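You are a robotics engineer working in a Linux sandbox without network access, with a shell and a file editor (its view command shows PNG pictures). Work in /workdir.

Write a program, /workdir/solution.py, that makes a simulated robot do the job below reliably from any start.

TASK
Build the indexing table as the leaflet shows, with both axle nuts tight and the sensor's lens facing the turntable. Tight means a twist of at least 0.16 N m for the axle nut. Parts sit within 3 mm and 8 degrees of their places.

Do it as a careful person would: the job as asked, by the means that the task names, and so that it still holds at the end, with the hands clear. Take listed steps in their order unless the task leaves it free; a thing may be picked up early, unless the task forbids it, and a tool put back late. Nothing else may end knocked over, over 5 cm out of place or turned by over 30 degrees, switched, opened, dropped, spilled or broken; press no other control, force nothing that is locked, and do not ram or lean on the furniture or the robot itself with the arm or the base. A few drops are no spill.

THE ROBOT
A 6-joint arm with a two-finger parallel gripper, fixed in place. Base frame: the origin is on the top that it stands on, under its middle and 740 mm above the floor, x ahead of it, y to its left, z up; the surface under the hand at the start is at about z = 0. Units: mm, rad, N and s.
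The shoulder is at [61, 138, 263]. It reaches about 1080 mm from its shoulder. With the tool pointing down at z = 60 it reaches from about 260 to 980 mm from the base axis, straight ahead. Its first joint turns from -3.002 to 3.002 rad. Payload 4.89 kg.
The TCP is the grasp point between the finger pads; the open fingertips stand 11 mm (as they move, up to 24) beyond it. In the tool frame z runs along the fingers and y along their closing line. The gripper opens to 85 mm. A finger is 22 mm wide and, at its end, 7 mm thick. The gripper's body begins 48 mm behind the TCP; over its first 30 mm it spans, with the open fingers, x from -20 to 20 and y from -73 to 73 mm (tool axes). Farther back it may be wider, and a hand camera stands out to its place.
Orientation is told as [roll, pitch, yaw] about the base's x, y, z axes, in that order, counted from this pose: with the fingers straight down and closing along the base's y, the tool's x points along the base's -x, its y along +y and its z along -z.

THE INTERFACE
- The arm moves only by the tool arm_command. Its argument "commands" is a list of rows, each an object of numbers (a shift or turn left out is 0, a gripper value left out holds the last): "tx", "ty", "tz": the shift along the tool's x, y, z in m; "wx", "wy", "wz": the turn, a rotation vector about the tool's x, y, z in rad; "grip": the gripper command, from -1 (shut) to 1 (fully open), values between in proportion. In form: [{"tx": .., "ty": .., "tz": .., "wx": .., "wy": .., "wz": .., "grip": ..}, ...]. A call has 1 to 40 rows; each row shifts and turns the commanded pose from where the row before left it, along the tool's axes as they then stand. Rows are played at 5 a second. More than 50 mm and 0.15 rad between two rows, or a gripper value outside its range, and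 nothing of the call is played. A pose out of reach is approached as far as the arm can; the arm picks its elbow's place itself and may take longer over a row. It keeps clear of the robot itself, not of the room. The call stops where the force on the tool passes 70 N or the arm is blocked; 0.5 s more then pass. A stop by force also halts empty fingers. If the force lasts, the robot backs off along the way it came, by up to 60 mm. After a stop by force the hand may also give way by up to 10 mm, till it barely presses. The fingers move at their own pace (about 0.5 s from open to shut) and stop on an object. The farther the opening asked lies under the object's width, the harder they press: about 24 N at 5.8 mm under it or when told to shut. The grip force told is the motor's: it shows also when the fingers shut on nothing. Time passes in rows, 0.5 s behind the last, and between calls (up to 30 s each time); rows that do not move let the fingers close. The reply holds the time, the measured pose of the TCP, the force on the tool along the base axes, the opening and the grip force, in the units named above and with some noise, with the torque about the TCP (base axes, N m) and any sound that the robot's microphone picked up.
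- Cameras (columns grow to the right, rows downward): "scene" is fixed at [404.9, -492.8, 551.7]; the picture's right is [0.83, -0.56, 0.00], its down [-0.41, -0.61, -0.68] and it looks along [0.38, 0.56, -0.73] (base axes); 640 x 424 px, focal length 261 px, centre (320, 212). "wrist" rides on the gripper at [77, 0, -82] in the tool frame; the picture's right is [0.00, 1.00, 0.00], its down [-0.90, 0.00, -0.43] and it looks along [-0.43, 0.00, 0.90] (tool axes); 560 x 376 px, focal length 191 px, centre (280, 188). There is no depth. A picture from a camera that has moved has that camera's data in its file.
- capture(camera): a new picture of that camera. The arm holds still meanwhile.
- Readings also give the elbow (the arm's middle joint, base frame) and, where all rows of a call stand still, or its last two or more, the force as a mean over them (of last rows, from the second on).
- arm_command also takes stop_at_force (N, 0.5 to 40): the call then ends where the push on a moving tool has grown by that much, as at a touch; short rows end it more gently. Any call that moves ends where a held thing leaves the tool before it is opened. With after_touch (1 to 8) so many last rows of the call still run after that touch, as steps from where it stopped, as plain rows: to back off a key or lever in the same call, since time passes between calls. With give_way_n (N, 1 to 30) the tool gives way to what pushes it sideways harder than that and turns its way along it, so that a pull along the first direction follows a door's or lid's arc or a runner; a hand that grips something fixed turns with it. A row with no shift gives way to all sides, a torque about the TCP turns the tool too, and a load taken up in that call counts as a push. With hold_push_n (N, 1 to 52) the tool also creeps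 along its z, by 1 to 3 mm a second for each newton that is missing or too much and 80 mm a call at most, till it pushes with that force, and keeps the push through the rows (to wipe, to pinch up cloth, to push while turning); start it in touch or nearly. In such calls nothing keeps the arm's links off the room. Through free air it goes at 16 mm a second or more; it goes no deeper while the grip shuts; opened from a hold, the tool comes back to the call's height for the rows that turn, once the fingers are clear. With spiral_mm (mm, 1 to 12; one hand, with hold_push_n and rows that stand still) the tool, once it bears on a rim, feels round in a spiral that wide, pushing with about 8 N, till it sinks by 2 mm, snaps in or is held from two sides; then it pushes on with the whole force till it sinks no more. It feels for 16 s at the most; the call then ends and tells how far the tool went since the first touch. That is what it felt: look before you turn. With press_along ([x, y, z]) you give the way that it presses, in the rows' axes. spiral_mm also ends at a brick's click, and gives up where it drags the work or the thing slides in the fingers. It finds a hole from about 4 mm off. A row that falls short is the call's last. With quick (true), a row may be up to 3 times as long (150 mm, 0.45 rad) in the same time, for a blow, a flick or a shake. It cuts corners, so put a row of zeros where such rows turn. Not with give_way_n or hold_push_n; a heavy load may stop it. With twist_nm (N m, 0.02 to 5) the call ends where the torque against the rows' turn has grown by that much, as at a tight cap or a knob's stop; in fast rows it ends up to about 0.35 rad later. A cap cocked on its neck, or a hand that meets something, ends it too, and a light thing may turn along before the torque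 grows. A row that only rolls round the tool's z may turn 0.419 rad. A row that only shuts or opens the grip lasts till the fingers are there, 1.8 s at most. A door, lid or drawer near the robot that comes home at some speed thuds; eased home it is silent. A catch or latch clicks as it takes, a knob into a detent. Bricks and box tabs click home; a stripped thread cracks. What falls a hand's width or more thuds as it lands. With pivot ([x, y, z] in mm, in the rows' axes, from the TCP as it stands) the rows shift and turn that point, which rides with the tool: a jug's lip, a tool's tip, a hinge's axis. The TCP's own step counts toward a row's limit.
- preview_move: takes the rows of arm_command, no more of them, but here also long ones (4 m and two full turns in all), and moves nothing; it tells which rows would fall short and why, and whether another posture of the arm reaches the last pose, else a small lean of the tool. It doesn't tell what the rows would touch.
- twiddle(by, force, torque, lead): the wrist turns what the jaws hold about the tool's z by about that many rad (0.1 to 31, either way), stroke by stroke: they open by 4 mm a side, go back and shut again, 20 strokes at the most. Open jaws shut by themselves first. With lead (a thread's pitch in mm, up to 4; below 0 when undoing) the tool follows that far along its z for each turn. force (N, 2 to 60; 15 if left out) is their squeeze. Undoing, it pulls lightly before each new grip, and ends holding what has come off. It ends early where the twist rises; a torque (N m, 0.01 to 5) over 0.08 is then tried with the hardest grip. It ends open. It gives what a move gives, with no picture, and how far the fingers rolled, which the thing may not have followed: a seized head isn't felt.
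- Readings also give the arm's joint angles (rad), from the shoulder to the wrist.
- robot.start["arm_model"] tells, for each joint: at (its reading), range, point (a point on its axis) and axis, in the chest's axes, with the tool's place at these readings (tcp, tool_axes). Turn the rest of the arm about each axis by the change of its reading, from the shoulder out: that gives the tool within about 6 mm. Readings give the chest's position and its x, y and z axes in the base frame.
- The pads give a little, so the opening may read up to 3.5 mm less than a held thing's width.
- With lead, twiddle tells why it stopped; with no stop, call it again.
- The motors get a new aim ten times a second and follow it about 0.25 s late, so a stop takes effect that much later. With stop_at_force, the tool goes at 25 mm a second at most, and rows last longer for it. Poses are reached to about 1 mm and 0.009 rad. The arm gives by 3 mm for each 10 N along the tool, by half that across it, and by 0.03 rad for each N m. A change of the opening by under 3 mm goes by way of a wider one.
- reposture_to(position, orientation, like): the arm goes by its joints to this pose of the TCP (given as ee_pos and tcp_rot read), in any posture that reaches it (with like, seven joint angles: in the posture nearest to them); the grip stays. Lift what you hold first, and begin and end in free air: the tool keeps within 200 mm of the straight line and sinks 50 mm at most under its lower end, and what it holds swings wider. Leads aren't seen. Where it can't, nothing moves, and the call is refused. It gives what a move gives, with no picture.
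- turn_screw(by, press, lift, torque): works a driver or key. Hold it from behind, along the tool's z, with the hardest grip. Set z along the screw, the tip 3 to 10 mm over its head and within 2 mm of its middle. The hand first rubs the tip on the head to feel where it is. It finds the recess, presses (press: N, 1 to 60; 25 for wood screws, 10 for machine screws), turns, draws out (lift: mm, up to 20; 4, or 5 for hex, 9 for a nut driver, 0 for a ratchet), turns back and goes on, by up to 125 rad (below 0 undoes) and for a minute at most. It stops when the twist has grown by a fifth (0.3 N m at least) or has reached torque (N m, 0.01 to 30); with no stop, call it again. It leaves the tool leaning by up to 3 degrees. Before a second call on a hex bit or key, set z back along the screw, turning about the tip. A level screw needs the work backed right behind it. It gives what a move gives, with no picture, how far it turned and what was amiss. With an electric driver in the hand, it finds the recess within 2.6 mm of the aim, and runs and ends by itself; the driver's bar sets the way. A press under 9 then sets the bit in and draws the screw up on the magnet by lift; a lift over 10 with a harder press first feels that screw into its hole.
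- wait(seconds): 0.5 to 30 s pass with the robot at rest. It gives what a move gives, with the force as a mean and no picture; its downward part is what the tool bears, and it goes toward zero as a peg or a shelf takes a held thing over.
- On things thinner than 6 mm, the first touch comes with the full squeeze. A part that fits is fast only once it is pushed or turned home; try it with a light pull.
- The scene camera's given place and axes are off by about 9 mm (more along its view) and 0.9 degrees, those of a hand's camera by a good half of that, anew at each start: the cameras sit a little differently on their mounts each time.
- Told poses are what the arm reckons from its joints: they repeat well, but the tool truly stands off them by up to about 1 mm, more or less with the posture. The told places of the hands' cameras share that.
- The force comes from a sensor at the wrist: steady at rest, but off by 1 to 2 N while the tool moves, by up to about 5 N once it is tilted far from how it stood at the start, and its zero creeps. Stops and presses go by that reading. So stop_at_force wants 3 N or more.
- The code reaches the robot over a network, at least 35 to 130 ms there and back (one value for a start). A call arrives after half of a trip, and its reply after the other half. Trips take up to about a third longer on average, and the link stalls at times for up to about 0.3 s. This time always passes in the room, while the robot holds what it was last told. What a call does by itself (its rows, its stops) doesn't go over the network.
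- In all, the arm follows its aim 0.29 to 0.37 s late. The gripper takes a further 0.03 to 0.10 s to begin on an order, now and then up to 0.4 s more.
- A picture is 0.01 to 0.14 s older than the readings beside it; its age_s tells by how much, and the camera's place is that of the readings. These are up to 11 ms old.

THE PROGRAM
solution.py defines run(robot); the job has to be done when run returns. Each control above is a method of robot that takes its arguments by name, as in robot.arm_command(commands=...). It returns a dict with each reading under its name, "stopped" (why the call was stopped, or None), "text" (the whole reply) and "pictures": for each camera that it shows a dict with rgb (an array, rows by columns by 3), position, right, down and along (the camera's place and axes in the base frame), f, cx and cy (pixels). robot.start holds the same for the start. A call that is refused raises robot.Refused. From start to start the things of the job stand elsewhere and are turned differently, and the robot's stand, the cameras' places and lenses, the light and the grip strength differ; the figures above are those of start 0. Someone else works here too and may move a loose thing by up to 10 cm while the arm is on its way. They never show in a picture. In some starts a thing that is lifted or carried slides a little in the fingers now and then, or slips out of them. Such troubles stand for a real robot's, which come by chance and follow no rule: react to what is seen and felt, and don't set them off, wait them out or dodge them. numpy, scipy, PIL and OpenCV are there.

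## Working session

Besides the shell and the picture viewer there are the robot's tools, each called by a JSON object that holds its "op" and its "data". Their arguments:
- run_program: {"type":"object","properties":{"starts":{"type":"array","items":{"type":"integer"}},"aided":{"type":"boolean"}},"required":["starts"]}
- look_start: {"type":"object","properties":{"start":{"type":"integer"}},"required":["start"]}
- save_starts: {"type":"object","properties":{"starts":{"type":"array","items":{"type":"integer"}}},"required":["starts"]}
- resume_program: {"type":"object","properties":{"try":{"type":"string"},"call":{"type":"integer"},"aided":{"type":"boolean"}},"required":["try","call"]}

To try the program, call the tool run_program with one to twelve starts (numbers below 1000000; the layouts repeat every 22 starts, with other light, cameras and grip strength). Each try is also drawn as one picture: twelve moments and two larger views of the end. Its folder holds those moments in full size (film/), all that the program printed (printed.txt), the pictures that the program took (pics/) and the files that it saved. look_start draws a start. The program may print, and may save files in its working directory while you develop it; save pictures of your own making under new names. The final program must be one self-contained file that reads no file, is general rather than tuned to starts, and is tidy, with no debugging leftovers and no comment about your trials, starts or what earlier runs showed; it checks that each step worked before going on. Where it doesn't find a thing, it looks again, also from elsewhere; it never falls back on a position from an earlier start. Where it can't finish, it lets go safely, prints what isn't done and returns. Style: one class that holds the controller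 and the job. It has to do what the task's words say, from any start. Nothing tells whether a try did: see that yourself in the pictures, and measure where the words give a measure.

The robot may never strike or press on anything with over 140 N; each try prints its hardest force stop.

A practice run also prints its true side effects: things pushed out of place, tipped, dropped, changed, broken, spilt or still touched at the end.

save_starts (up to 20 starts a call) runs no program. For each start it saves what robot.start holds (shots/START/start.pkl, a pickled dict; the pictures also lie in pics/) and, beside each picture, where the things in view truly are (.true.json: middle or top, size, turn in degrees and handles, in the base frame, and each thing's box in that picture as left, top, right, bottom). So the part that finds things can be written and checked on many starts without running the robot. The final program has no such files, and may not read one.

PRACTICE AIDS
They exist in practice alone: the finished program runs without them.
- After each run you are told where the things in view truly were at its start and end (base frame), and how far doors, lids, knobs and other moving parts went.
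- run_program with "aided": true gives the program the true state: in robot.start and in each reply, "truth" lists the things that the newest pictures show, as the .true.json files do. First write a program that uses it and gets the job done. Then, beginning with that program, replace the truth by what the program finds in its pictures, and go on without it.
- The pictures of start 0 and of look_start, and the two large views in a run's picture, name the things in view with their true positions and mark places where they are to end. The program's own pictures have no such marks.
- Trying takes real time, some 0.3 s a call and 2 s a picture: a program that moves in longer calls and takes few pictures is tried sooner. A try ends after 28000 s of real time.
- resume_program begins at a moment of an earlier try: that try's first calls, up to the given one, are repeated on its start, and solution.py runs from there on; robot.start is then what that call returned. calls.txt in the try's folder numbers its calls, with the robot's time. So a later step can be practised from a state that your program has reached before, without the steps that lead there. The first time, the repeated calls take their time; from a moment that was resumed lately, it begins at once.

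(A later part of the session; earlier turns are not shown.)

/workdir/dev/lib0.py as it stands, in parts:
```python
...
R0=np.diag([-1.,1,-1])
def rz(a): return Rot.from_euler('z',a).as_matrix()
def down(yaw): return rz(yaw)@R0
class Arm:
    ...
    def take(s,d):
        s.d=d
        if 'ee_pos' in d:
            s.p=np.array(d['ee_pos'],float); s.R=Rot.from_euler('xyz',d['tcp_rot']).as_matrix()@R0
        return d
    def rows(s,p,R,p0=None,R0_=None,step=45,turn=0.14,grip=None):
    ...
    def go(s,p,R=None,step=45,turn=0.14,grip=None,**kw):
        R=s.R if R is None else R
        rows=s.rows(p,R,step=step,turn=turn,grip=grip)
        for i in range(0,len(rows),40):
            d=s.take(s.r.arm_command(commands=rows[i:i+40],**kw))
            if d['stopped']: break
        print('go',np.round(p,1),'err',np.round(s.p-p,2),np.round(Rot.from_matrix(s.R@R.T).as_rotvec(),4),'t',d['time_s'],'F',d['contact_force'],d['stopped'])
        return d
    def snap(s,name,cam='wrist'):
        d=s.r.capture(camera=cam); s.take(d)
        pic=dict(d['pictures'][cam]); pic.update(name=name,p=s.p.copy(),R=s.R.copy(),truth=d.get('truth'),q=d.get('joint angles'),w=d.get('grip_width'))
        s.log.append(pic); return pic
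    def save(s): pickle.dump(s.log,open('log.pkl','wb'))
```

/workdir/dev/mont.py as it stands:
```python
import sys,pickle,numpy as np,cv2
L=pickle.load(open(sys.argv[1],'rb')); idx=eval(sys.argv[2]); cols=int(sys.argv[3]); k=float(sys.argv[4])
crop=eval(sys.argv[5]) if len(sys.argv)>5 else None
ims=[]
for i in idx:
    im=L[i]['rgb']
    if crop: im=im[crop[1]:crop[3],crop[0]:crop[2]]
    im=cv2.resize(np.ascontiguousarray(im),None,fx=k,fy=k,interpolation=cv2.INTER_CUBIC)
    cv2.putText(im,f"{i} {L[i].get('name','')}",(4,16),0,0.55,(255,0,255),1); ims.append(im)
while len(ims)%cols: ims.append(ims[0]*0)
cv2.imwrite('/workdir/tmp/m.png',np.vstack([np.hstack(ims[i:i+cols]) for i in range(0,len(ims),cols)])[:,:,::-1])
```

View /workdir/tmp/a.png

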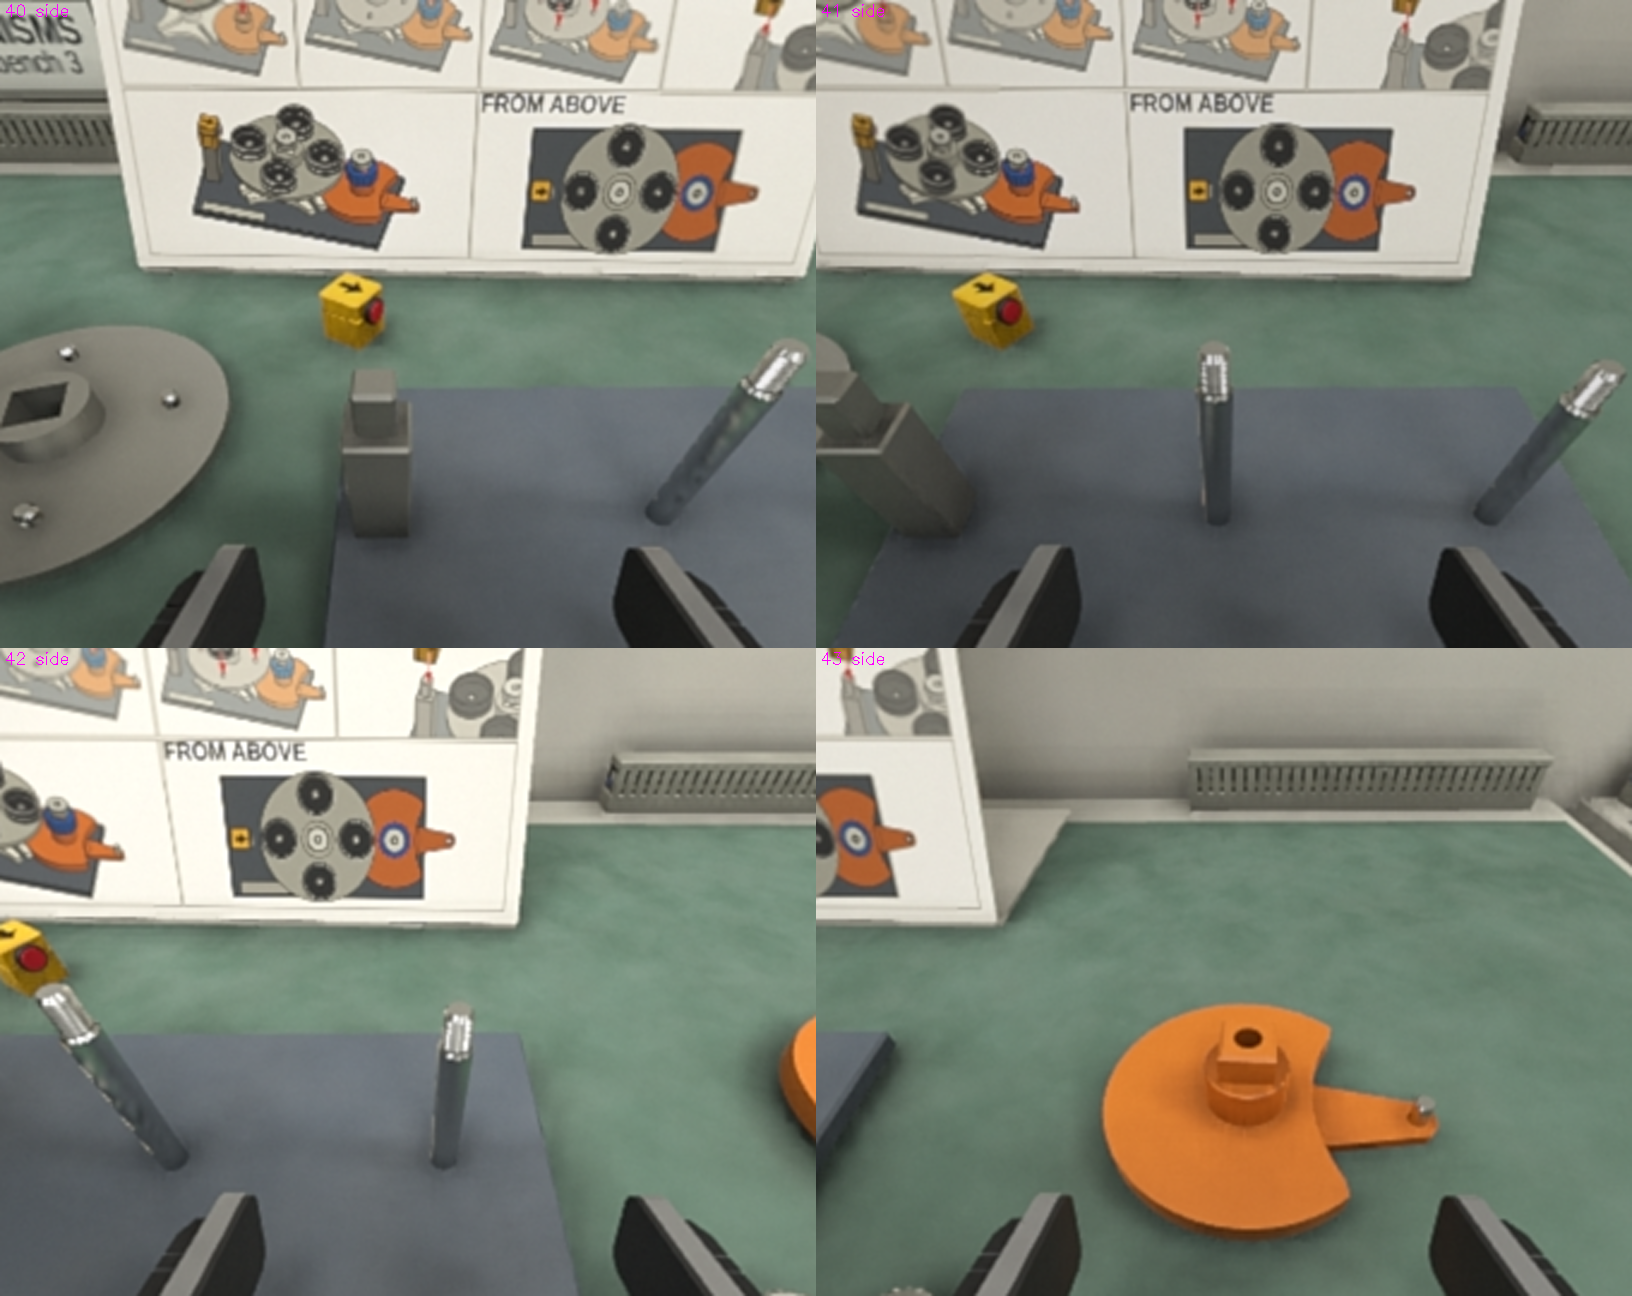

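View /workdir/tmp/m.png

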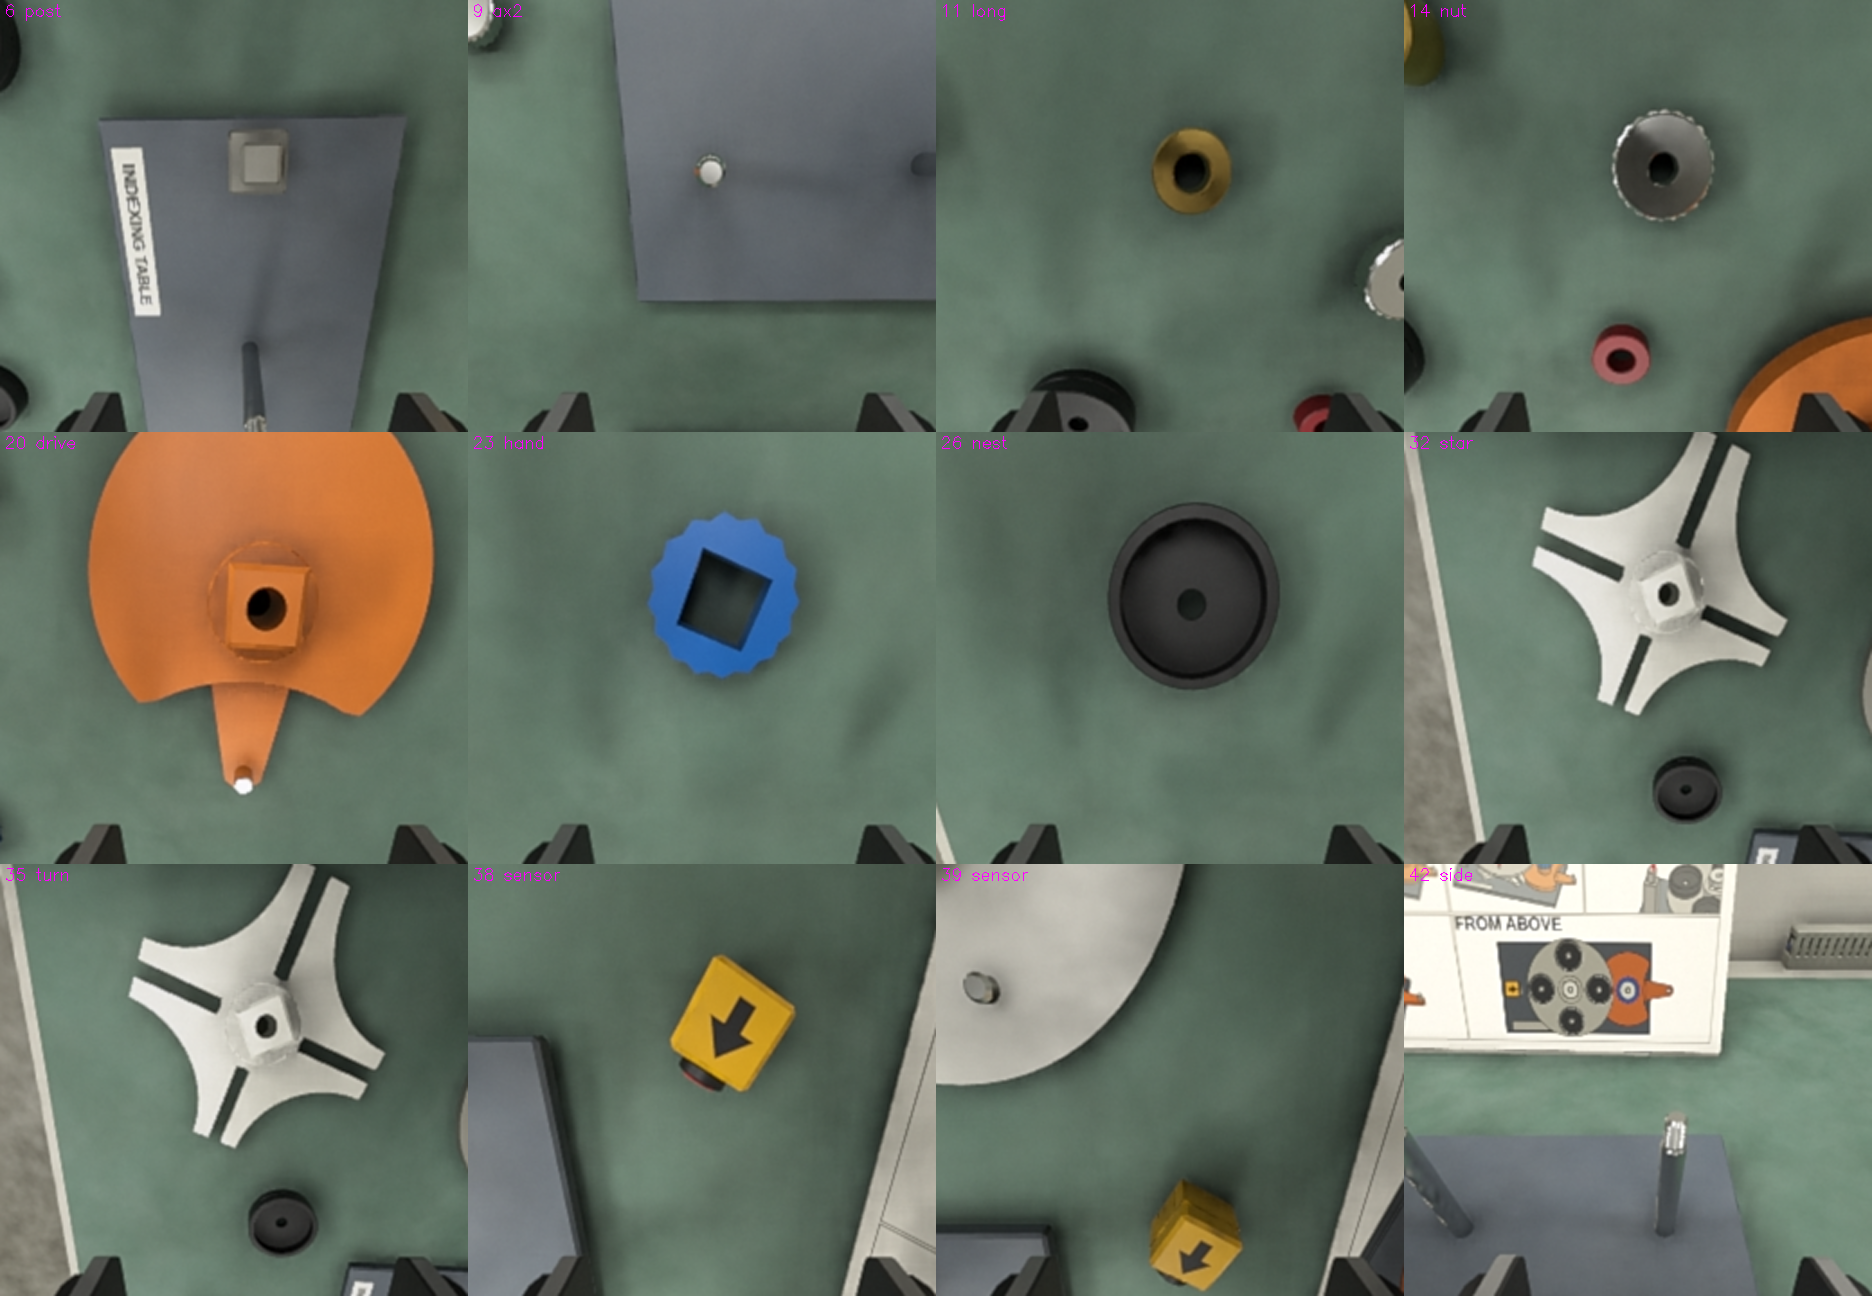

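```bash
cd /workdir; python3 - <<'E'
import pickle,json,numpy as np
for s in range(22):
    d=pickle.load(open(f'shots/{s}/start.pkl','rb')); m=d['arm_model']
    T={}
    for c in ('scene','wrist'):
        for t in json.load(open(f'shots/{s}/pics/000_{c}.true.json'))['things']: T[(t['name'],tuple(t['centre']))]=t
    o=np.array(m['point'][0][:2])
    r=sorted((round(np.hypot(*(k[1][:2]-o))),k[0]) for k in T)
    L=[(np.array(k[1][:2]),max(t['size'][:2])/2) for k,t in T.items() if k[0] not in('leaflet','indexer base')]
    gap=min(np.hypot(*(a[0]-b[0]))-a[1]-b[1] for i,a in enumerate(L) for b in L[:i])
    print(s,m['point'][0],np.round(m['at'],2),r[:3],r[-1],round(gap))
E
cat dev/lib0.py > solution.py; cat >> solution.py <<'E'
def run(robot):
    a=Arm(robot)
    a.go([400,0,200],down(0))
    for p in ([207,-80,50],[234,122,30]):
      for yaw in (0,1.5,-1.5,2.9):
        print(p,yaw,robot.preview_move(commands=a.rows(p,down(yaw),step=500,turn=3))['text'])
    d=robot.reposture_to(position=[350,0,200],orientation=[0,0,0],like=[-0.4,0.1,0,2.1,-0.9,-1.57,2.8])
    a.take(d); print(d['text']); a.snap('s','scene')
    for p in ([207,-80,50],[234,122,30],[495,74,100],[600,74,100],[700,74,100]):
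      for yaw in (0,1.5,-1.5,2.9):
        print(p,yaw,robot.preview_move(commands=a.rows(p,down(yaw),step=500,turn=3))['text'])
    a.save()
E
```

```text
0 [60.0, 0.0, 0.0] [-0.01  0.07  0.    1.95  2.03  1.57 -0.01] [(167, 'star wheel'), (213, 'turntable'), (278, 'workpiece nest')] (837, 'hand wheel') 30
1 [60.0, 0.0, 0.0] [1.95 0.02 0.   1.79 1.81 1.57 1.95] [(236, 'turntable'), (294, 'star wheel'), (469, 'workpiece nest')] (897, 'hand wheel') 41
2 [60.0, 0.0, 0.0] [ 0.98 -0.08  0.    2.13  2.05  1.57  0.98] [(219, 'turntable'), (362, 'workpiece nest'), (369, 'star wheel')] (906, 'short spacer') 32
3 [60.0, 0.0, 0.0] [1.26 0.23 0.   1.76 1.99 1.57 1.26] [(249, 'turntable'), (354, 'star wheel'), (399, 'short spacer')] (958, 'axle nut') 35
4 [60.0, 0.0, 0.0] [ 0.67 -0.26  0.    2.02  1.76  1.57  0.67] [(236, 'turntable'), (352, 'star wheel'), (445, 'optical sensor')] (921, 'axle nut') 32
5 [60.0, 0.0, 0.0] [ 1.69 -0.01  0.    1.99  1.98  1.57  1.69] [(235, 'turntable'), (267, 'star wheel'), (346, 'workpiece nest')] (888, 'long spacer') 28
6 [60.0, 0.0, 0.0] [1.68 0.21 0.   1.59 1.8  1.57 1.68] [(205, 'turntable'), (258, 'star wheel'), (401, 'workpiece nest')] (839, 'hand wheel') 22
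7 [60.0, 0.0, 0.0] [-0.58 -0.04  0.    1.89  1.85  1.57 -0.58] [(162, 'star wheel'), (233, 'turntable'), (369, 'workpiece nest')] (765, 'axle nut') 28
8 [60.0, 0.0, 0.0] [ 1.77 -0.18  0.    2.1   1.92  1.57  1.77] [(210, 'turntable'), (354, 'star wheel'), (389, 'optical sensor')] (927, 'hand wheel') 42
9 [60.0, 0.0, 0.0] [0.96 0.08 0.   1.73 1.8  1.57 0.96] [(209, 'turntable'), (360, 'star wheel'), (463, 'workpiece nest')] (866, 'drive wheel') 44
10 [60.0, 0.0, 0.0] [-0.45  0.01  0.    1.85  1.86  1.57 -0.44] [(189, 'turntable'), (284, 'star wheel'), (324, 'workpiece nest')] (809, 'hand wheel') 36
11 [60.0, 0.0, 0.0] [ 1.59 -0.08  0.    1.9   1.82  1.57  1.59] [(222, 'turntable'), (396, 'star wheel'), (498, 'indexer base')] (894, 'hand wheel') 34
12 [60.0, 0.0, 0.0] [ 0.53 -0.25  0.    2.09  1.83  1.57  0.54] [(171, 'star wheel'), (234, 'turntable'), (267, 'workpiece nest')] (724, 'drive wheel') 36
13 [60.0, 0.0, 0.0] [-0.48 -0.3   0.    2.16  1.86  1.57 -0.48] [(169, 'star wheel'), (192, 'turntable'), (343, 'workpiece nest')] (838, 'hand wheel') 27
14 [60.0, 0.0, 0.0] [ 0.26 -0.09  0.    2.04  1.95  1.57  0.26] [(181, 'turntable'), (212, 'star wheel'), (356, 'workpiece nest')] (853, 'hand wheel') 39
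15 [60.0, 0.0, 0.0] [ 1.71 -0.21  0.    2.05  1.83  1.57  1.71] [(221, 'turntable'), (349, 'star wheel'), (385, 'optical sensor')] (926, 'hand wheel') 34
16 [60.0, 0.0, 0.0] [0.85 0.11 0.   1.81 1.92 1.57 0.85] [(214, 'turntable'), (357, 'optical sensor'), (378, 'star wheel')] (934, 'hand wheel') 29
17 [60.0, 0.0, 0.0] [1.8  0.42 0.   1.41 1.83 1.57 1.8 ] [(221, 'turntable'), (277, 'star wheel'), (380, 'workpiece nest')] (865, 'hand wheel') 32
18 [60.0, 0.0, 0.0] [ 0.1  -0.3   0.    2.12  1.82  1.57  0.1 ] [(202, 'star wheel'), (237, 'turntable'), (333, 'workpiece nest')] (778, 'drive wheel') 28
19 [60.0, 0.0, 0.0] [ 0.3  -0.08  0.    1.92  1.84  1.57  0.3 ] [(204, 'turntable'), (307, 'star wheel'), (434, 'workpiece nest')] (918, 'short spacer') 26
20 [60.0, 0.0, 0.0] [-0.2   0.11  0.    1.84  1.95  1.57 -0.2 ] [(170, 'turntable'), (181, 'star wheel'), (362, 'workpiece nest')] (799, 'axle nut') 27
21 [60.0, 0.0, 0.0] [0.24 0.15 0.   1.86 2.   1.57 0.24] [(171, 'star wheel'), (224, 'turntable'), (306, 'workpiece nest')] (836, 'drive wheel') 24
```

{"op": "run_program", "data": {"starts": [0], "aided": true}}

```text
start 0: the program ran to its end; ended at 10 s after 31 calls; force stops 0; side effects: none; picture: runs/006_start0/film.png
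truly, at the start (base frame, mm): indexer base middle [495.0, 74.0, 45.0], turned 1.0 degrees; short spacer middle [752.0, 1.0, 5.0], turned 55.0 degrees; long spacer middle [654.0, -58.0, 9.0], turned 27.0 degrees; drive wheel middle [802.0, 101.0, 24.0], turned -4.0 degrees; star wheel middle [207.0, -80.0, 23.0], turned 26.0 degrees; turntable middle [234.0, 122.0, 10.0], turned 17.0 degrees; hand wheel middle [896.0, -47.0, 7.0], turned 68.0 degrees; workpiece nest middle [448.0, -105.0, 8.0], turned -10.0 degrees; workpiece nest middle [333.0, -53.0, 8.0], turned -176.0 degrees; workpiece nest middle [752.0, -103.0, 8.0], turned -170.0 degrees; workpiece nest middle [526.0, -99.0, 8.0], turned -159.0 degrees; optical sensor middle [364.0, 198.0, 14.0], turned -31.0 degrees; axle nut middle [641.0, -152.0, 7.0], turned 38.0 degrees; axle nut middle [686.0, 14.0, 7.0], turned -105.0 degrees; leaflet middle [432.0, 352.0, 133.0], turned -1.0 degrees
truly, at the end (base frame, mm): indexer base middle [495.0, 74.0, 45.0], turned 1.0 degrees; short spacer middle [752.0, 1.0, 5.0], turned 55.0 degrees; long spacer middle [654.0, -58.0, 9.0], turned 27.0 degrees; drive wheel middle [802.0, 101.0, 24.0], turned -4.0 degrees; star wheel middle [207.0, -80.0, 23.0], turned 26.0 degrees; turntable middle [234.0, 122.0, 10.0], turned 17.0 degrees; hand wheel middle [896.0, -47.0, 7.0], turned 68.0 degrees; workpiece nest middle [448.0, -105.0, 8.0], turned -10.0 degrees; workpiece nest middle [333.0, -53.0, 8.0], turned -176.0 degrees; workpiece nest middle [752.0, -103.0, 8.0], turned -170.0 degrees; workpiece nest middle [526.0, -99.0, 8.0], turned -159.0 degrees; optical sensor middle [364.0, 198.0, 14.0], turned -31.0 degrees; axle nut middle [641.0, -152.0, 7.0], turned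 38.0 degrees; axle nut middle [686.0, 14.0, 7.0], turned -105.0 degrees; leaflet middle [432.0, 352.0, 133.0], turned -1.0 degrees
t by 39.0 mm and 0.0 rad; no clear posture reaches the last pose from here; it does with the tool turned by [-0.192, 0.192, 0.0] rad about the base axes)
[207, -80, 50] 1.5 would fall short: row 1 (row 1: the arm would meet the robot's body; short by 39.0 mm and 0.262 rad; no clear posture reaches the last pose from here; it does with the tool turned by [-0.349, 0.401, 0.0] rad about the base axes)
[207, -80, 50] -1.5 would fall short: row 1 (row 1: the arm would meet the robot's body; short by 112.0 mm and 0.75 rad; no clear posture reaches the last pose from here; it does with the tool turned by [-0.035, 0.524, 0.0] rad about the base axes)
[207, -80, 50] 2.9 would fall short: row 1 (row 1: the arm would meet the robot's body; short by 39.0 mm and 0.506 rad; no clear posture reaches the last pose from here; it does with the tool turned by [0.262, -0.07, 0.0] rad about the base axes)
[234, 122, 30] 0 every row is in reach
[234, 122, 30] 1.5 every row is in reach
[234, 122, 30] -1.5 would fall short: row 1 (row 1: joint 6 at its end (1 is at the shoulder); short by 184.0 mm and 1.152 rad; another posture of the arm reaches the last pose)
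[234, 122, 30] 2.9 every row is in reach
[495, 74, 100] 0 every row is in reach
[495, 74, 100] 1.5 every row is in reach
[495, 74, 100] -1.5 would fall short: row 1 (row 1: joint 6 at its end (1 is at the shoulder); short by 152.0 mm and 1.187 rad; another posture of the arm reaches the last pose)
[495, 74, 100] 2.9 every row is in reach
[600, 74, 100] 0 every row is in reach
[600, 74, 100] 1.5 every row is in reach
[600, 74, 100] -1.5 would fall short: row 1 (row 1: joint 6 at its end (1 is at the shoulder); short by 224.0 mm and 1.204 rad; another posture of the arm reaches the last pose)
[600, 74, 100] 2.9 every row is in reach
[700, 74, 100] 0 would fall short: row 1 (row 1: joint 4, 6 at its end (1 is at the shoulder); short by 13.0 mm and 0.0 rad; another posture of the arm reaches the last pose)
[700, 74, 100] 1.5 would fall short: row 1 (row 1: joint 4 at its end (1 is at the shoulder); short by 13.0 mm and 0.052 rad; another posture of the arm reaches the last pose)
[700, 74, 100] -1.5 would fall short: row 1 (row 1: joint 6 at its end (1 is at the shoulder); short by 303.0 mm and 1.239 rad; another posture of the arm reaches the last pose)
[700, 74, 100] 2.9 would fall short: row 1 (row 1: joint 4 at its end (1 is at the shoulder); short by 13.0 mm and 0.105 rad; another posture of the arm reaches the last pose)
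```

```bash
cd /workdir; head -24 runs/006_start0/printed.txt | cut -c1-260; python3 dev/mont.py runs/006_start0/log.pkl "[0]" 1 1.2
```

```text
go [400   0 200] err [-0.3  0.4  0. ] [ 0.003 -0.003 -0.002] t 1.7 F [0.0, 1.0, 0.5] None
[207, -80, 50] 0 would fall short: row 1 (row 1: the arm would meet the robot's body; short by 133.0 mm and 0.0 rad; no clear posture reaches the last pose from here; it does with the tool turned by [-0.192, 0.192, 0.0] rad about the base axes)
[207, -80, 50] 1.5 would fall short: row 1 (row 1: the arm would meet the robot's body; short by 132.0 mm and 0.768 rad; no clear posture reaches the last pose from here; it does with the tool turned by [-0.349, 0.401, 0.0] rad about the base axes)
[207, -80, 50] -1.5 would fall short: row 1 (row 1: the arm would meet the robot's body; short by 133.0 mm and 0.768 rad; no clear posture reaches the last pose from here; it does with the tool turned by [-0.035, 0.524, 0.0] rad about the base axes)
[207, -80, 50] 2.9 would fall short: row 1 (row 1: the arm would meet the robot's body; short by 131.0 mm and 1.484 rad; no clear posture reaches the last pose from here; it does with the tool turned by [0.262, -0.07, 0.0] rad about the base axes)
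[234, 122, 30] 0 would fall short: row 1 (row 1: the arm would meet the robot's body; short by 126.0 mm and 0.0 rad; another posture of the arm reaches the last pose)
[234, 122, 30] 1.5 would fall short: row 1 (row 1: the arm would meet the robot's body; short by 126.0 mm and 0.698 rad; another posture of the arm reaches the last pose)
[234, 122, 30] -1.5 would fall short: row 1 (row 1: the arm would meet the robot's body; short by 126.0 mm and 0.698 rad; another posture of the arm reaches the last pose)
[234, 122, 30] 2.9 would fall short: row 1 (row 1: the arm would meet the robot's body; short by 125.0 mm and 1.361 rad; another posture of the arm reaches the last pose)
time_s: 7.8
ee_pos: [350.5, 0.1, 200.3]
tcp_rot: [0.002, 0.0, 0.0]
contact_force: [0.1, 0.1, 0.2]
moment: [-0.02, 0.01, -0.02]
grip_width: 85.2
grasp_force: 0.0
joint angles: [-0.48, 0.119, 0.0, 2.121, -0.904, -1.569, 2.662]
elbow: [108.1, -16.6, 684.9]
chest position: [0.2, -0.0, 263.0]
chest axes: [[1.0, 0.0, 0.0], [0.0, 1.0, 0.0], [0.0, 0.0, 1.0]]
[207, -80, 50] 0 would fall short: row 1 (row 1: the arm would meet the robot's body; short by 39.0 mm and 0.0 rad; no clear posture reaches the last pose from here; it does with the tool turned by [-0.192, 0.192, 0.0] rad about the base axes)
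[207, -80, 50] 1.5 would fall short: row 1 (row 1: the arm would meet the robot's body; short by 39.0 mm and 0.262 rad; no clear posture reaches the last pose from here; it does with the tool turned by [-0.349, 0.401, 0.0] rad about the base axes)
[207, -80, 50] -1.5 would fall short: row 1 (row 1: the arm would meet the robot's body; short by 112.0 mm and 0.75 rad; no clear posture reaches the last pose from here; it does with the tool turned by [-0.035, 0.524, 0.0] rad about the base axes)
[207, -80, 50] 2.9 would fall short: row 1 (row 1: the arm would meet the robot's body; short by 39.0 mm and 0.506 rad; no clear posture reaches the last pose from here; it does with the tool turned by [0.262, -0.07, 0.0] rad about the base axes)
```

View /workdir/tmp/m.png

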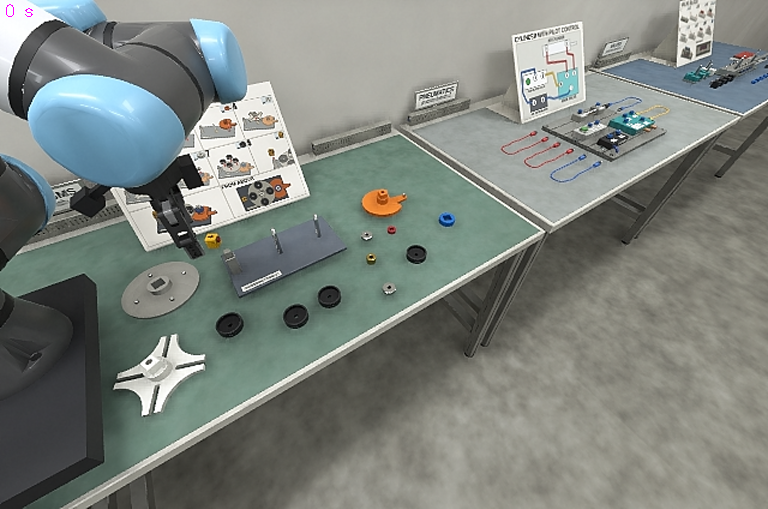

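```bash
cd /workdir; cat > dev/ba.py <<'E'
import pickle,numpy as np,cv2
from scipy.optimize import least_squares
from scipy.spatial.transform import Rotation as Rot
L=pickle.load(open('runs/003_start0/log.pkl','rb'))+pickle.load(open('runs/005_start0/log.pkl','rb'))[:45]
M=[]
for p in L:
    C=np.c_[p['right'],p['down'],p['along']]; M.append(np.r_[p['R'].T@(p['position']-p['p']),(p['R'].T@C).ravel()])
M=np.array(M); print(M.mean(0).round(4),M.std(0).round(4))
s=cv2.SIFT_create(contrastThreshold=0.02); K=[]
for p in L:
    g=cv2.cvtColor(p['rgb'],cv2.COLOR_RGB2GRAY); m=np.ones_like(g); m[220:,100:460]=0; m[290:]=0
    k,d=s.detectAndCompute(g,m); K.append((np.array([x.pt for x in k])-0.25,d))
bf=cv2.BFMatcher(); A=[]
for i in range(len(L)):
    for j in range(i):
        if K[i][1] is None or K[j][1] is None or len(K[j][1])<3: continue
        if np.linalg.norm(L[i]['position']-L[j]['position'])<30: continue
        for m,n in bf.knnMatch(K[i][1],K[j][1],k=2):
            if m.distance<0.6*n.distance: A.append((i,j,*K[i][0][m.queryIdx],*K[j][0][m.trainIdx]))
A=np.array(A); I=A[:,0].astype(int);J=A[:,1].astype(int)
Cs=np.array([np.c_[p['right'],p['down'],p['along']] for p in L]);Ps=np.array([p['position'] for p in L])
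def res(x):
    x=np.r_[x,np.zeros(11-len(x))]
    C=Cs@Rot.from_rotvec(x[3:6]/100).as_matrix(); P=Ps+Cs@x[:3]
    def ray(uv,I):
        n=(uv-[279.5+x[8],187.5+x[9]])/(191.4+x[6]); r2=(n**2).sum(1)[:,None]; n=n*(1+x[7]*r2/100+x[10]*r2*r2/100)
        r=np.einsum('nij,nj->ni',C[I],np.c_[n,np.ones(len(n))]); return r/np.linalg.norm(r,axis=1)[:,None]
    a=ray(A[:,2:4],I);b=ray(A[:,4:6],J);t=P[J]-P[I];t/=np.linalg.norm(t,axis=1)[:,None]
    return 191*(np.cross(a,b)*t).sum(1)/np.sqrt((np.cross(a,t)**2).sum(1)+(np.cross(b,t)**2).sum(1))
for n in (6,7,8,10,11):
    r=least_squares(res,np.zeros(n),loss='cauchy',f_scale=2); r=least_squares(res,r.x,loss='cauchy',f_scale=0.3)
    print(len(A),r.x.round(2),np.median(abs(r.fun)).round(3),r.cost.round(1))
E
python3 dev/ba.py
```

```text
[ 7.66345e+01 -9.16000e-02 -8.07774e+01  9.00000e-04 -9.02700e-01
 -4.30200e-01  1.00000e+00  9.00000e-04  2.00000e-04  2.00000e-04
 -4.30200e-01  9.02700e-01] [4.229e-01 2.574e-01 3.654e-01 9.000e-04 4.000e-04 9.000e-04 0.000e+00
 1.000e-03 1.300e-03 1.400e-03 9.000e-04 4.000e-04]
11587 [-7.45 -0.71  7.09 -0.49 -0.33 -0.13] 0.417 2055.2
11587 [-7.45 -0.71  7.07 -0.48 -0.33 -0.13  0.01] 0.417 2055.2
11587 [-7.46 -0.74  7.1  -0.49 -0.33 -0.13  0.06  0.04] 0.417 2055.0
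11587 [-7.54 -0.73  7.13 -0.48 -0.37 -0.14  0.06  0.04 -0.2  -0.04] 0.418 2054.7
11587 [-7.55 -0.73  7.14 -0.47 -0.38 -0.14  0.17  0.17 -0.21 -0.05 -0.05] 0.42 2054.6
```

```bash
cd /workdir; cat dev/lib0.py > solution.py; cat >> solution.py <<'E'
def run(robot):
    a=Arm(robot)
    for tgt,yaw in (([500,0,200],0),([600,50,150],0.5),([600,50,130],0.5),([450,-50,200],0)):
        a.go(tgt,down(yaw))
        for k in range(6):
            if k in(3,5): a.take(robot.wait(seconds=0.5)); print('  wait',a.d['ee_pos'],a.d['tcp_rot'])
            p=a.snap('t'); C=np.c_[p['right'],p['down'],p['along']]
            print('   ',p['position'],p['along'],p['age_s'],(a.R.T@(p['position']-a.p)).round(2),(a.R.T@p['along']).round(4))
    a.log=[]
    o=np.array([60,0,0])
    def pose(d,b,lean,z,rel=0):
        R=rz(b+rel)@Rot.from_euler('y',np.radians(lean)).as_matrix()@R0
        return o+[d*np.cos(b),d*np.sin(b),z],R
    def scan(leans):
      for b in (-0.4,0.6,1.6):
        p,R=pose(380,b,0,330); a.go(p,R); p,R=pose(330,b,0,200); a.go(p,R); a.take(robot.wait(seconds=0.5)); a.snap('plate')
        for z in (25,50):
          out=[]
          for lean in leans:
            lo,hi=130,320
            for _ in range(5):
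                m=(lo+hi)/2; p,R=pose(m,b,lean,z); p1=p+[60*np.cos(b),60*np.sin(b),60]
                t=robot.preview_move(commands=a.rows(p1,R,step=500,turn=3)+a.rows(p,R,p1,R,step=500,turn=3))['text']
                if 'every row' in t: hi=m
                else: lo=m
            out.append((lean,round(hi)))
          print(b,z,out)
    t=time.time(); scan((0,15,30,45)); print(time.time()-t)
    a.go([350,0,350],down(0))
    d=robot.reposture_to(position=[350,0,350],orientation=[0,0,0],like=[-0.4,0.1,0,2.1,-0.9,-1.57,2.8]); a.take(d); print(d['joint angles'])
    scan((0,8,16,24))
    a.save()
    print('\n'*3000)
E
```

```text
(no output)
```

{"op": "run_program", "data": {"starts": [0], "aided": true}}

```text
start 0: the program ran to its end; ended at 73 s after 302 calls; force stops 0; side effects: none; picture: runs/007_start0/film.png
truly, at the start (base frame, mm): indexer base middle [495.0, 74.0, 45.0], turned 1.0 degrees; short spacer middle [752.0, 1.0, 5.0], turned 55.0 degrees; long spacer middle [654.0, -58.0, 9.0], turned 27.0 degrees; drive wheel middle [802.0, 101.0, 24.0], turned -4.0 degrees; star wheel middle [207.0, -80.0, 23.0], turned 26.0 degrees; turntable middle [234.0, 122.0, 10.0], turned 17.0 degrees; hand wheel middle [896.0, -47.0, 7.0], turned 68.0 degrees; workpiece nest middle [448.0, -105.0, 8.0], turned -10.0 degrees; workpiece nest middle [333.0, -53.0, 8.0], turned -176.0 degrees; workpiece nest middle [752.0, -103.0, 8.0], turned -170.0 degrees; workpiece nest middle [526.0, -99.0, 8.0], turned -159.0 degrees; optical sensor middle [364.0, 198.0, 14.0], turned -31.0 degrees; axle nut middle [641.0, -152.0, 7.0], turned 38.0 degrees; axle nut middle [686.0, 14.0, 7.0], turned -105.0 degrees; leaflet middle [432.0,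 352.0, 133.0], turned -1.0 degrees
truly, at the end (base frame, mm): indexer base middle [495.0, 74.0, 45.0], turned 1.0 degrees; short spacer middle [752.0, 1.0, 5.0], turned 55.0 degrees; long spacer middle [654.0, -58.0, 9.0], turned 27.0 degrees; drive wheel middle [802.0, 101.0, 24.0], turned -4.0 degrees; star wheel middle [207.0, -80.0, 23.0], turned 26.0 degrees; turntable middle [234.0, 122.0, 10.0], turned 17.0 degrees; hand wheel middle [896.0, -47.0, 7.0], turned 68.0 degrees; workpiece nest middle [448.0, -105.0, 8.0], turned -10.0 degrees; workpiece nest middle [333.0, -53.0, 8.0], turned -176.0 degrees; workpiece nest middle [752.0, -103.0, 8.0], turned -170.0 degrees; workpiece nest middle [526.0, -99.0, 8.0], turned -159.0 degrees; optical sensor middle [364.0, 198.0, 14.0], turned -31.0 degrees; axle nut middle [641.0, -152.0, 7.0], turned 38.0 degrees; axle nut middle [686.0, 14.0, 7.0], turned -105.0 degrees; leaflet middle [432.0, 352.0, 133.0], turned -1.0 degrees
```

```bash
cd /workdir; grep . runs/007_start0/printed.txt | cut -c1-130
```

```text
go [500   0 200] err [-0.3 -0.1 -0.1] [ 0.003 -0.    -0.002] t 1.5 F [0.1, 0.8, 0.3] None
    [423.3  -0.  280.9] [ 4.301e-01 -2.000e-04 -9.028e-01] 0.039 [ 76.4    0.19 -81.  ] [-0.4301 -0.002   0.9028]
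    [4.233e+02 1.000e-01 2.810e+02] [ 0.43   -0.001  -0.9029] 0.039 [ 76.4    0.29 -81.1 ] [-0.43   -0.0028  0.9029]
    [4.234e+02 2.000e-01 2.810e+02] [ 0.4298 -0.0016 -0.9029] 0.045 [ 76.3    0.39 -81.1 ] [-0.4298 -0.0034  0.9029]
  wait [499.9, 0.1, 200.2] [0.0, 0.0, -0.002]
    [4.234e+02 3.000e-01 2.810e+02] [ 0.4297 -0.0018 -0.903 ] 0.04 [ 7.65e+01  5.00e-02 -8.08e+01] [-4.297e-01 -9.000e-04  9.030e-
    [4.235e+02 3.000e-01 2.810e+02] [ 0.4297 -0.0018 -0.903 ] 0.027 [ 7.64e+01  5.00e-02 -8.08e+01] [-4.297e-01 -9.000e-04  9.030e
  wait [499.9, 0.1, 200.2] [0.0, 0.0, -0.002]
    [4.234e+02 3.000e-01 2.810e+02] [ 0.4297 -0.0018 -0.903 ] 0.048 [ 7.65e+01  5.00e-02 -8.08e+01] [-4.297e-01 -9.000e-04  9.030e
go [600  50 150] err [-0.4  0.9 -0.6] [-0.001   0.0018  0.007 ] t 5.9 F [-0.8, 0.1, 0.2] None
    [532.5  13.5 229.8] [ 0.3765  0.2084 -0.9027] 0.036 [ 76.98  -0.11 -80.25] [-4.321e-01 -6.000e-04  9.018e-01]
    [532.3  13.5 229.8] [ 0.3773  0.2086 -0.9023] 0.036 [ 7.715e+01 -2.000e-02 -8.025e+01] [-4.329e-01 -8.000e-04  9.014e-01]
    [532.2  13.4 229.8] [ 0.3777  0.2087 -0.9021] 0.035 [ 7.729e+01 -6.000e-02 -8.025e+01] [-4.333e-01 -9.000e-04  9.012e-01]
  wait [599.3, 50.5, 149.7] [0.0, -0.002, 0.505]
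    [531.9  13.  230. ] [ 0.3782  0.2086 -0.902 ] 0.037 [ 76.97  -0.21 -80.45] [-4.301e-01 -4.000e-04  9.029e-01]
    [531.9  13.  230. ] [ 0.3782  0.2086 -0.902 ] 0.023 [ 76.97  -0.21 -80.45] [-4.301e-01 -4.000e-04  9.029e-01]
  wait [599.3, 50.5, 149.7] [0.0, -0.002, 0.505]
    [531.9  13.  230. ] [ 0.3781  0.2086 -0.902 ] 0.032 [ 76.97  -0.21 -80.45] [-4.300e-01 -4.000e-04  9.029e-01]
go [600  50 130] err [-0.1  0.2  0.5] [ 0.001  -0.0018 -0.004 ] t 9.7 F [-0.4, 0.5, 0.9] None
    [532.7  13.4 211. ] [ 0.3792  0.2055 -0.9022] 0.04 [ 76.45  -0.38 -80.65] [-4.295e-01  3.000e-04  9.031e-01]
    [532.7  13.4 211. ] [ 0.3794  0.2055 -0.9021] 0.036 [ 76.45  -0.38 -80.65] [-4.297e-01  2.000e-04  9.030e-01]
    [532.7  13.4 211.1] [ 0.3795  0.2055 -0.902 ] 0.036 [ 76.45  -0.38 -80.75] [-4.298e-01  1.000e-04  9.029e-01]
  wait [599.9, 50.3, 130.7] [0.0, -0.002, 0.496]
    [532.6  13.4 211.1] [ 0.3796  0.2055 -0.902 ] 0.054 [ 76.59  -0.42 -80.55] [-4.299e-01  1.000e-04  9.029e-01]
    [532.6  13.4 211.1] [ 0.3796  0.2055 -0.902 ] 0.031 [ 76.59  -0.42 -80.55] [-4.299e-01  1.000e-04  9.029e-01]
  wait [599.9, 50.3, 130.7] [0.0, -0.002, 0.496]
    [532.6  13.4 211.1] [ 0.3796  0.2055 -0.902 ] 0.026 [ 76.59  -0.42 -80.55] [-4.299e-01  1.000e-04  9.029e-01]
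go [450 -50 200] err [ 1.4 -0.7  0.2] [-0.002 -0.     0.002] t 14.3 F [0.1, 0.9, 0.1] None
    [374.5 -50.7 280.6] [ 4.289e-01 -4.000e-04 -9.034e-01] 0.026 [ 7.69e+01 -1.00e-02 -8.04e+01] [-4.289e-01  5.000e-04  9.034e-01
    [374.7 -50.6 280.7] [ 4.276e-01 -8.000e-04 -9.040e-01] 0.046 [ 76.7    0.09 -80.5 ] [-4.276e-01  2.000e-04  9.040e-01]
    [374.8 -50.7 281. ] [ 0.4269 -0.0012 -0.9043] 0.046 [ 7.66e+01 -1.00e-02 -8.08e+01] [-4.269e-01 -2.000e-04  9.043e-01]
  wait [451.5, -50.5, 200.0] [-0.003, 0.003, 0.004]
    [375.  -50.7 281. ] [ 0.4264 -0.0011 -0.9045] 0.054 [ 76.74  -0.14 -80.77] [-4.291e-01 -1.000e-04  9.032e-01]
    [375.  -50.7 281. ] [ 0.4264 -0.0011 -0.9045] 0.054 [ 76.74  -0.14 -80.77] [-4.291e-01 -1.000e-04  9.032e-01]
  wait [451.5, -50.5, 200.0] [-0.003, 0.003, 0.004]
    [374.9 -50.7 281. ] [ 0.4263 -0.0011 -0.9045] 0.032 [ 76.84  -0.14 -80.77] [-4.290e-01 -1.000e-04  9.032e-01]
go [ 410. -148.  330.] err [-1.3   0.18  0.3 ] [-0.0008 -0.0018 -0.005 ] t 18.8 F [-0.5, 0.8, -0.2] None
go [ 364.  -128.5  200. ] err [-0.05  0.11  0.  ] [0.0043 0.0025 0.006 ] t 20.3 F [-0.2, 0.4, 1.0] None
-0.4 25 [(0, 284), (15, 213), (30, 154), (45, 136)]
-0.4 50 [(0, 278), (15, 213), (30, 154), (45, 136)]
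go [373.6 214.6 330. ] err [ 0.87 -0.36 -1.6 ] [-0.0014 -0.0033 -0.006 ] t 28.4 F [-0.3, -0.2, 0.3] None
go [332.4 186.3 200. ] err [-0.06 -0.43  0.5 ] [ 0.0028 -0.0005  0.002 ] t 29.9 F [-0.2, 0.3, 0.5] None
0.6 25 [(0, 284), (15, 213), (30, 154), (45, 136)]
0.6 50 [(0, 278), (15, 213), (30, 148), (45, 148)]
go [ 48.9 379.8 330. ] err [ 175.4  -119.64  -79.9 ] [-0.0045 -0.0008 -0.617 ] t 36.9 F [-0.1, 0.1, 0.2] None
go [ 50.4 329.9 200. ] err [173.94 -69.66  50.1 ] [-0.0021  0.0038 -0.617 ] t 37.8 F [-0.2, 0.1, 0.1] None
1.6 25 [(0, 320), (15, 320), (30, 320), (45, 320)]
1.6 50 [(0, 320), (15, 320), (30, 320), (45, 320)]
25.76569652557373
go [350   0 350] err [-0.4  0.   0.1] [ 0.005 -0.003  0.   ] t 45.5 F [-0.1, 0.4, 0.2] None
[-0.483, -0.586, 0.0, 2.22, 1.637, 1.567, -0.487]
go [ 410. -148.  330.] err [-0.9  -0.52 -0.1 ] [-0.0011  0.0026 -0.005 ] t 48.1 F [-0.4, 0.6, 0.0] None
go [ 364.  -128.5  200. ] err [-0.25  0.01 -0.3 ] [-0.0011  0.0026 -0.005 ] t 49.6 F [-0.2, -0.1, 0.5] None
-0.4 25 [(0, 284), (8, 249), (16, 213), (24, 178)]
-0.4 50 [(0, 278), (8, 243), (16, 207), (24, 178)]
go [373.6 214.6 330. ] err [-1.73 -0.06  1.  ] [-0.005   0.0002  0.004 ] t 57.7 F [-0.3, 0.0, 0.2] None
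go [332.4 186.3 200. ] err [ 0.54  0.37 -0.7 ] [0.0075 0.0015 0.004 ] t 59.2 F [-0.1, 0.2, 0.3] None
0.6 25 [(0, 284), (8, 249), (16, 213), (24, 178)]
0.6 50 [(0, 278), (8, 243), (16, 207), (24, 178)]
go [ 48.9 379.8 330. ] err [ 175.1  -119.04  -81.4 ] [-0.0015 -0.0017 -0.616 ] t 66.2 F [-0.3, -0.3, 0.1] None
go [ 50.4 329.9 200. ] err [173.94 -69.06  48.6 ] [-0.0014  0.0025 -0.615 ] t 67.1 F [-0.1, 0.0, 0.2] None
1.6 25 [(0, 320), (8, 320), (16, 320), (24, 320)]
1.6 50 [(0, 320), (8, 320), (16, 320), (24, 320)]
```

```bash
cd /workdir; cat > dev/lib1.py <<'E'
import numpy as np, cv2, pickle, time
from scipy.spatial.transform import Rotation as Rot
R0=np.diag([-1.,1,-1])
def ori(yaw,lean=0): return Rot.from_euler('yz',[lean,yaw]).as_matrix()@R0
O=np.array([60.,0])
def reach_ok(p,yaw,lean):
    R=ori(yaw,lean); W=np.array(p)-242*R[:,2]; d=np.hypot(*(W[:2]-O))
    if d<292: return False
    r=np.sqrt(d*d-130**2)
    return np.hypot(r-100,abs(W[2]-263)+100*abs(np.sin(lean)))<800
def lean_for(p,yaw):
    for l in sorted(range(-20,42,2),key=abs):
        if reach_ok(p,yaw,np.radians(l)): return np.radians(l)
class Arm:
    def __init__(s,robot):
        s.r=robot; s.take(robot.start); s.log=[]; s.sync()
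    def sync(s):
        s.cp=s.p.copy(); s.cR=s.R.copy(); q=s.d['joint angles']; y=s.d['tcp_rot'][2]
        s.yaw=y+2*np.pi*round((q[0]-q[6]-y)/2/np.pi); s.lean=s.d['tcp_rot'][1]
    def take(s,d):
        s.d=d; s.p=np.array(d['ee_pos'],float); s.R=Rot.from_euler('xyz',d['tcp_rot']).as_matrix()@R0
        return d
    def go(s,p,yaw=None,lean=None,step=40,grip=None,**kw):
        yaw=s.yaw if yaw is None else yaw; lean=s.lean if lean is None else lean
        a=np.r_[s.cp,s.yaw,s.lean]; b=np.r_[p,yaw,lean]
        n=max(1,int(np.ceil(max(np.linalg.norm((b-a)[:3])/step,np.linalg.norm((b-a)[3:])/0.13))))
        rows=[]
        for i in range(1,n+1):
            x=a+(b-a)*i/n; R=ori(*x[3:])
            r=dict(zip(('tx','ty','tz','wx','wy','wz'),map(float,(*(s.cR.T@(x[:3]-s.cp)/1000),*Rot.from_matrix(s.cR.T@R).as_rotvec()))))
            if grip is not None: r['grip']=grip/42.5-1
            rows.append(r); s.cp=x[:3]; s.cR=R
        s.yaw=yaw;s.lean=lean
        for i in range(0,len(rows),40):
            d=s.take(s.r.arm_command(commands=rows[i:i+40],**kw))
            if d['stopped']: break
        if d['stopped'] or np.linalg.norm(s.p-p)>3:
            print('go',np.round(b,1),'err',np.round(s.p-p,1),'F',d['contact_force'],d['stopped']); s.sync()
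        return d
    def snap(s,name,cam='wrist'):
        s.take(s.r.wait(seconds=1.0))
        d=s.r.capture(camera=cam)
        pic=dict(d['pictures'][cam]); pic.update(name=name,p=s.p.copy(),R=s.R.copy(),truth=d.get('truth'),q=s.d.get('joint angles'),w=s.d.get('grip_width'))
        s.log.append(pic); return pic
    def save(s): pickle.dump(s.log,open('log.pkl','wb'))
E
cat dev/lib1.py > solution.py; cat >> solution.py <<'E'
def run(robot):
    a=Arm(robot)
    T=robot.start['truth']; T=T['things'] if isinstance(T,dict) else T
    B=[t for t in T if t['name']=='indexer base'][0]; c=np.array(B['centre'][:2]); b=np.arctan2(*(c-O)[::-1]); u=(c-O)/np.hypot(*(c-O))
    a.go(a.p+[0,0,40])
    for d in (330,560,780):
        a.go([*(O+u*d),270],b,0); a.snap('survey')
    for yaw,z,lean in ((-2.4,200,0),(-1.2,130,0.3),(0,130,0),(0,200,0.4),(1.2,130,0),(2.2,150,0.3)):
        a.go([*c,z],b+yaw,lean); a.snap('indexer base')
    ax=np.array([np.cos(np.radians(B['yaw'])),np.sin(np.radians(B['yaw']))])
    for x in (-115,-10,90):
        for yaw,lean in ((-1.57,0),(1.57,0.5),(0,0)):
            a.go([*(c+ax*x),110],b+yaw,lean); a.snap('indexer base')
    seen=set()
    for t in T:
        if t['name'] in ('indexer base','leaflet') or t['name'] in seen: continue
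        seen.add(t['name'])
        c=np.array(t['centre'][:2]); b=np.arctan2(*(c-O)[::-1]); z=max(t['foot_top_z'][1]+18,45)
        near=np.hypot(*(c-O))<300
        for yaw,extra in (((-0.6,0),(0,0.3),(0,0),(0.6,0)) if near else ((-2.2,0),(-0.7,0.5),(0.5,0),(2.0,0))):
            lean=lean_for([*c,z],b+yaw); l2=lean_for([*c,130],b+yaw)
            if lean is None or l2 is None: continue
            if extra and reach_ok([*c,130],b+yaw,lean+extra): lean=l2=lean+extra
            a.go([*c,130],b+yaw,l2); a.go([*c,z],b+yaw,lean,stop_at_force=8); a.snap(t['name']); a.go([*c,130],b+yaw,l2)
    a.save()
E
```

```text
(no output)
```

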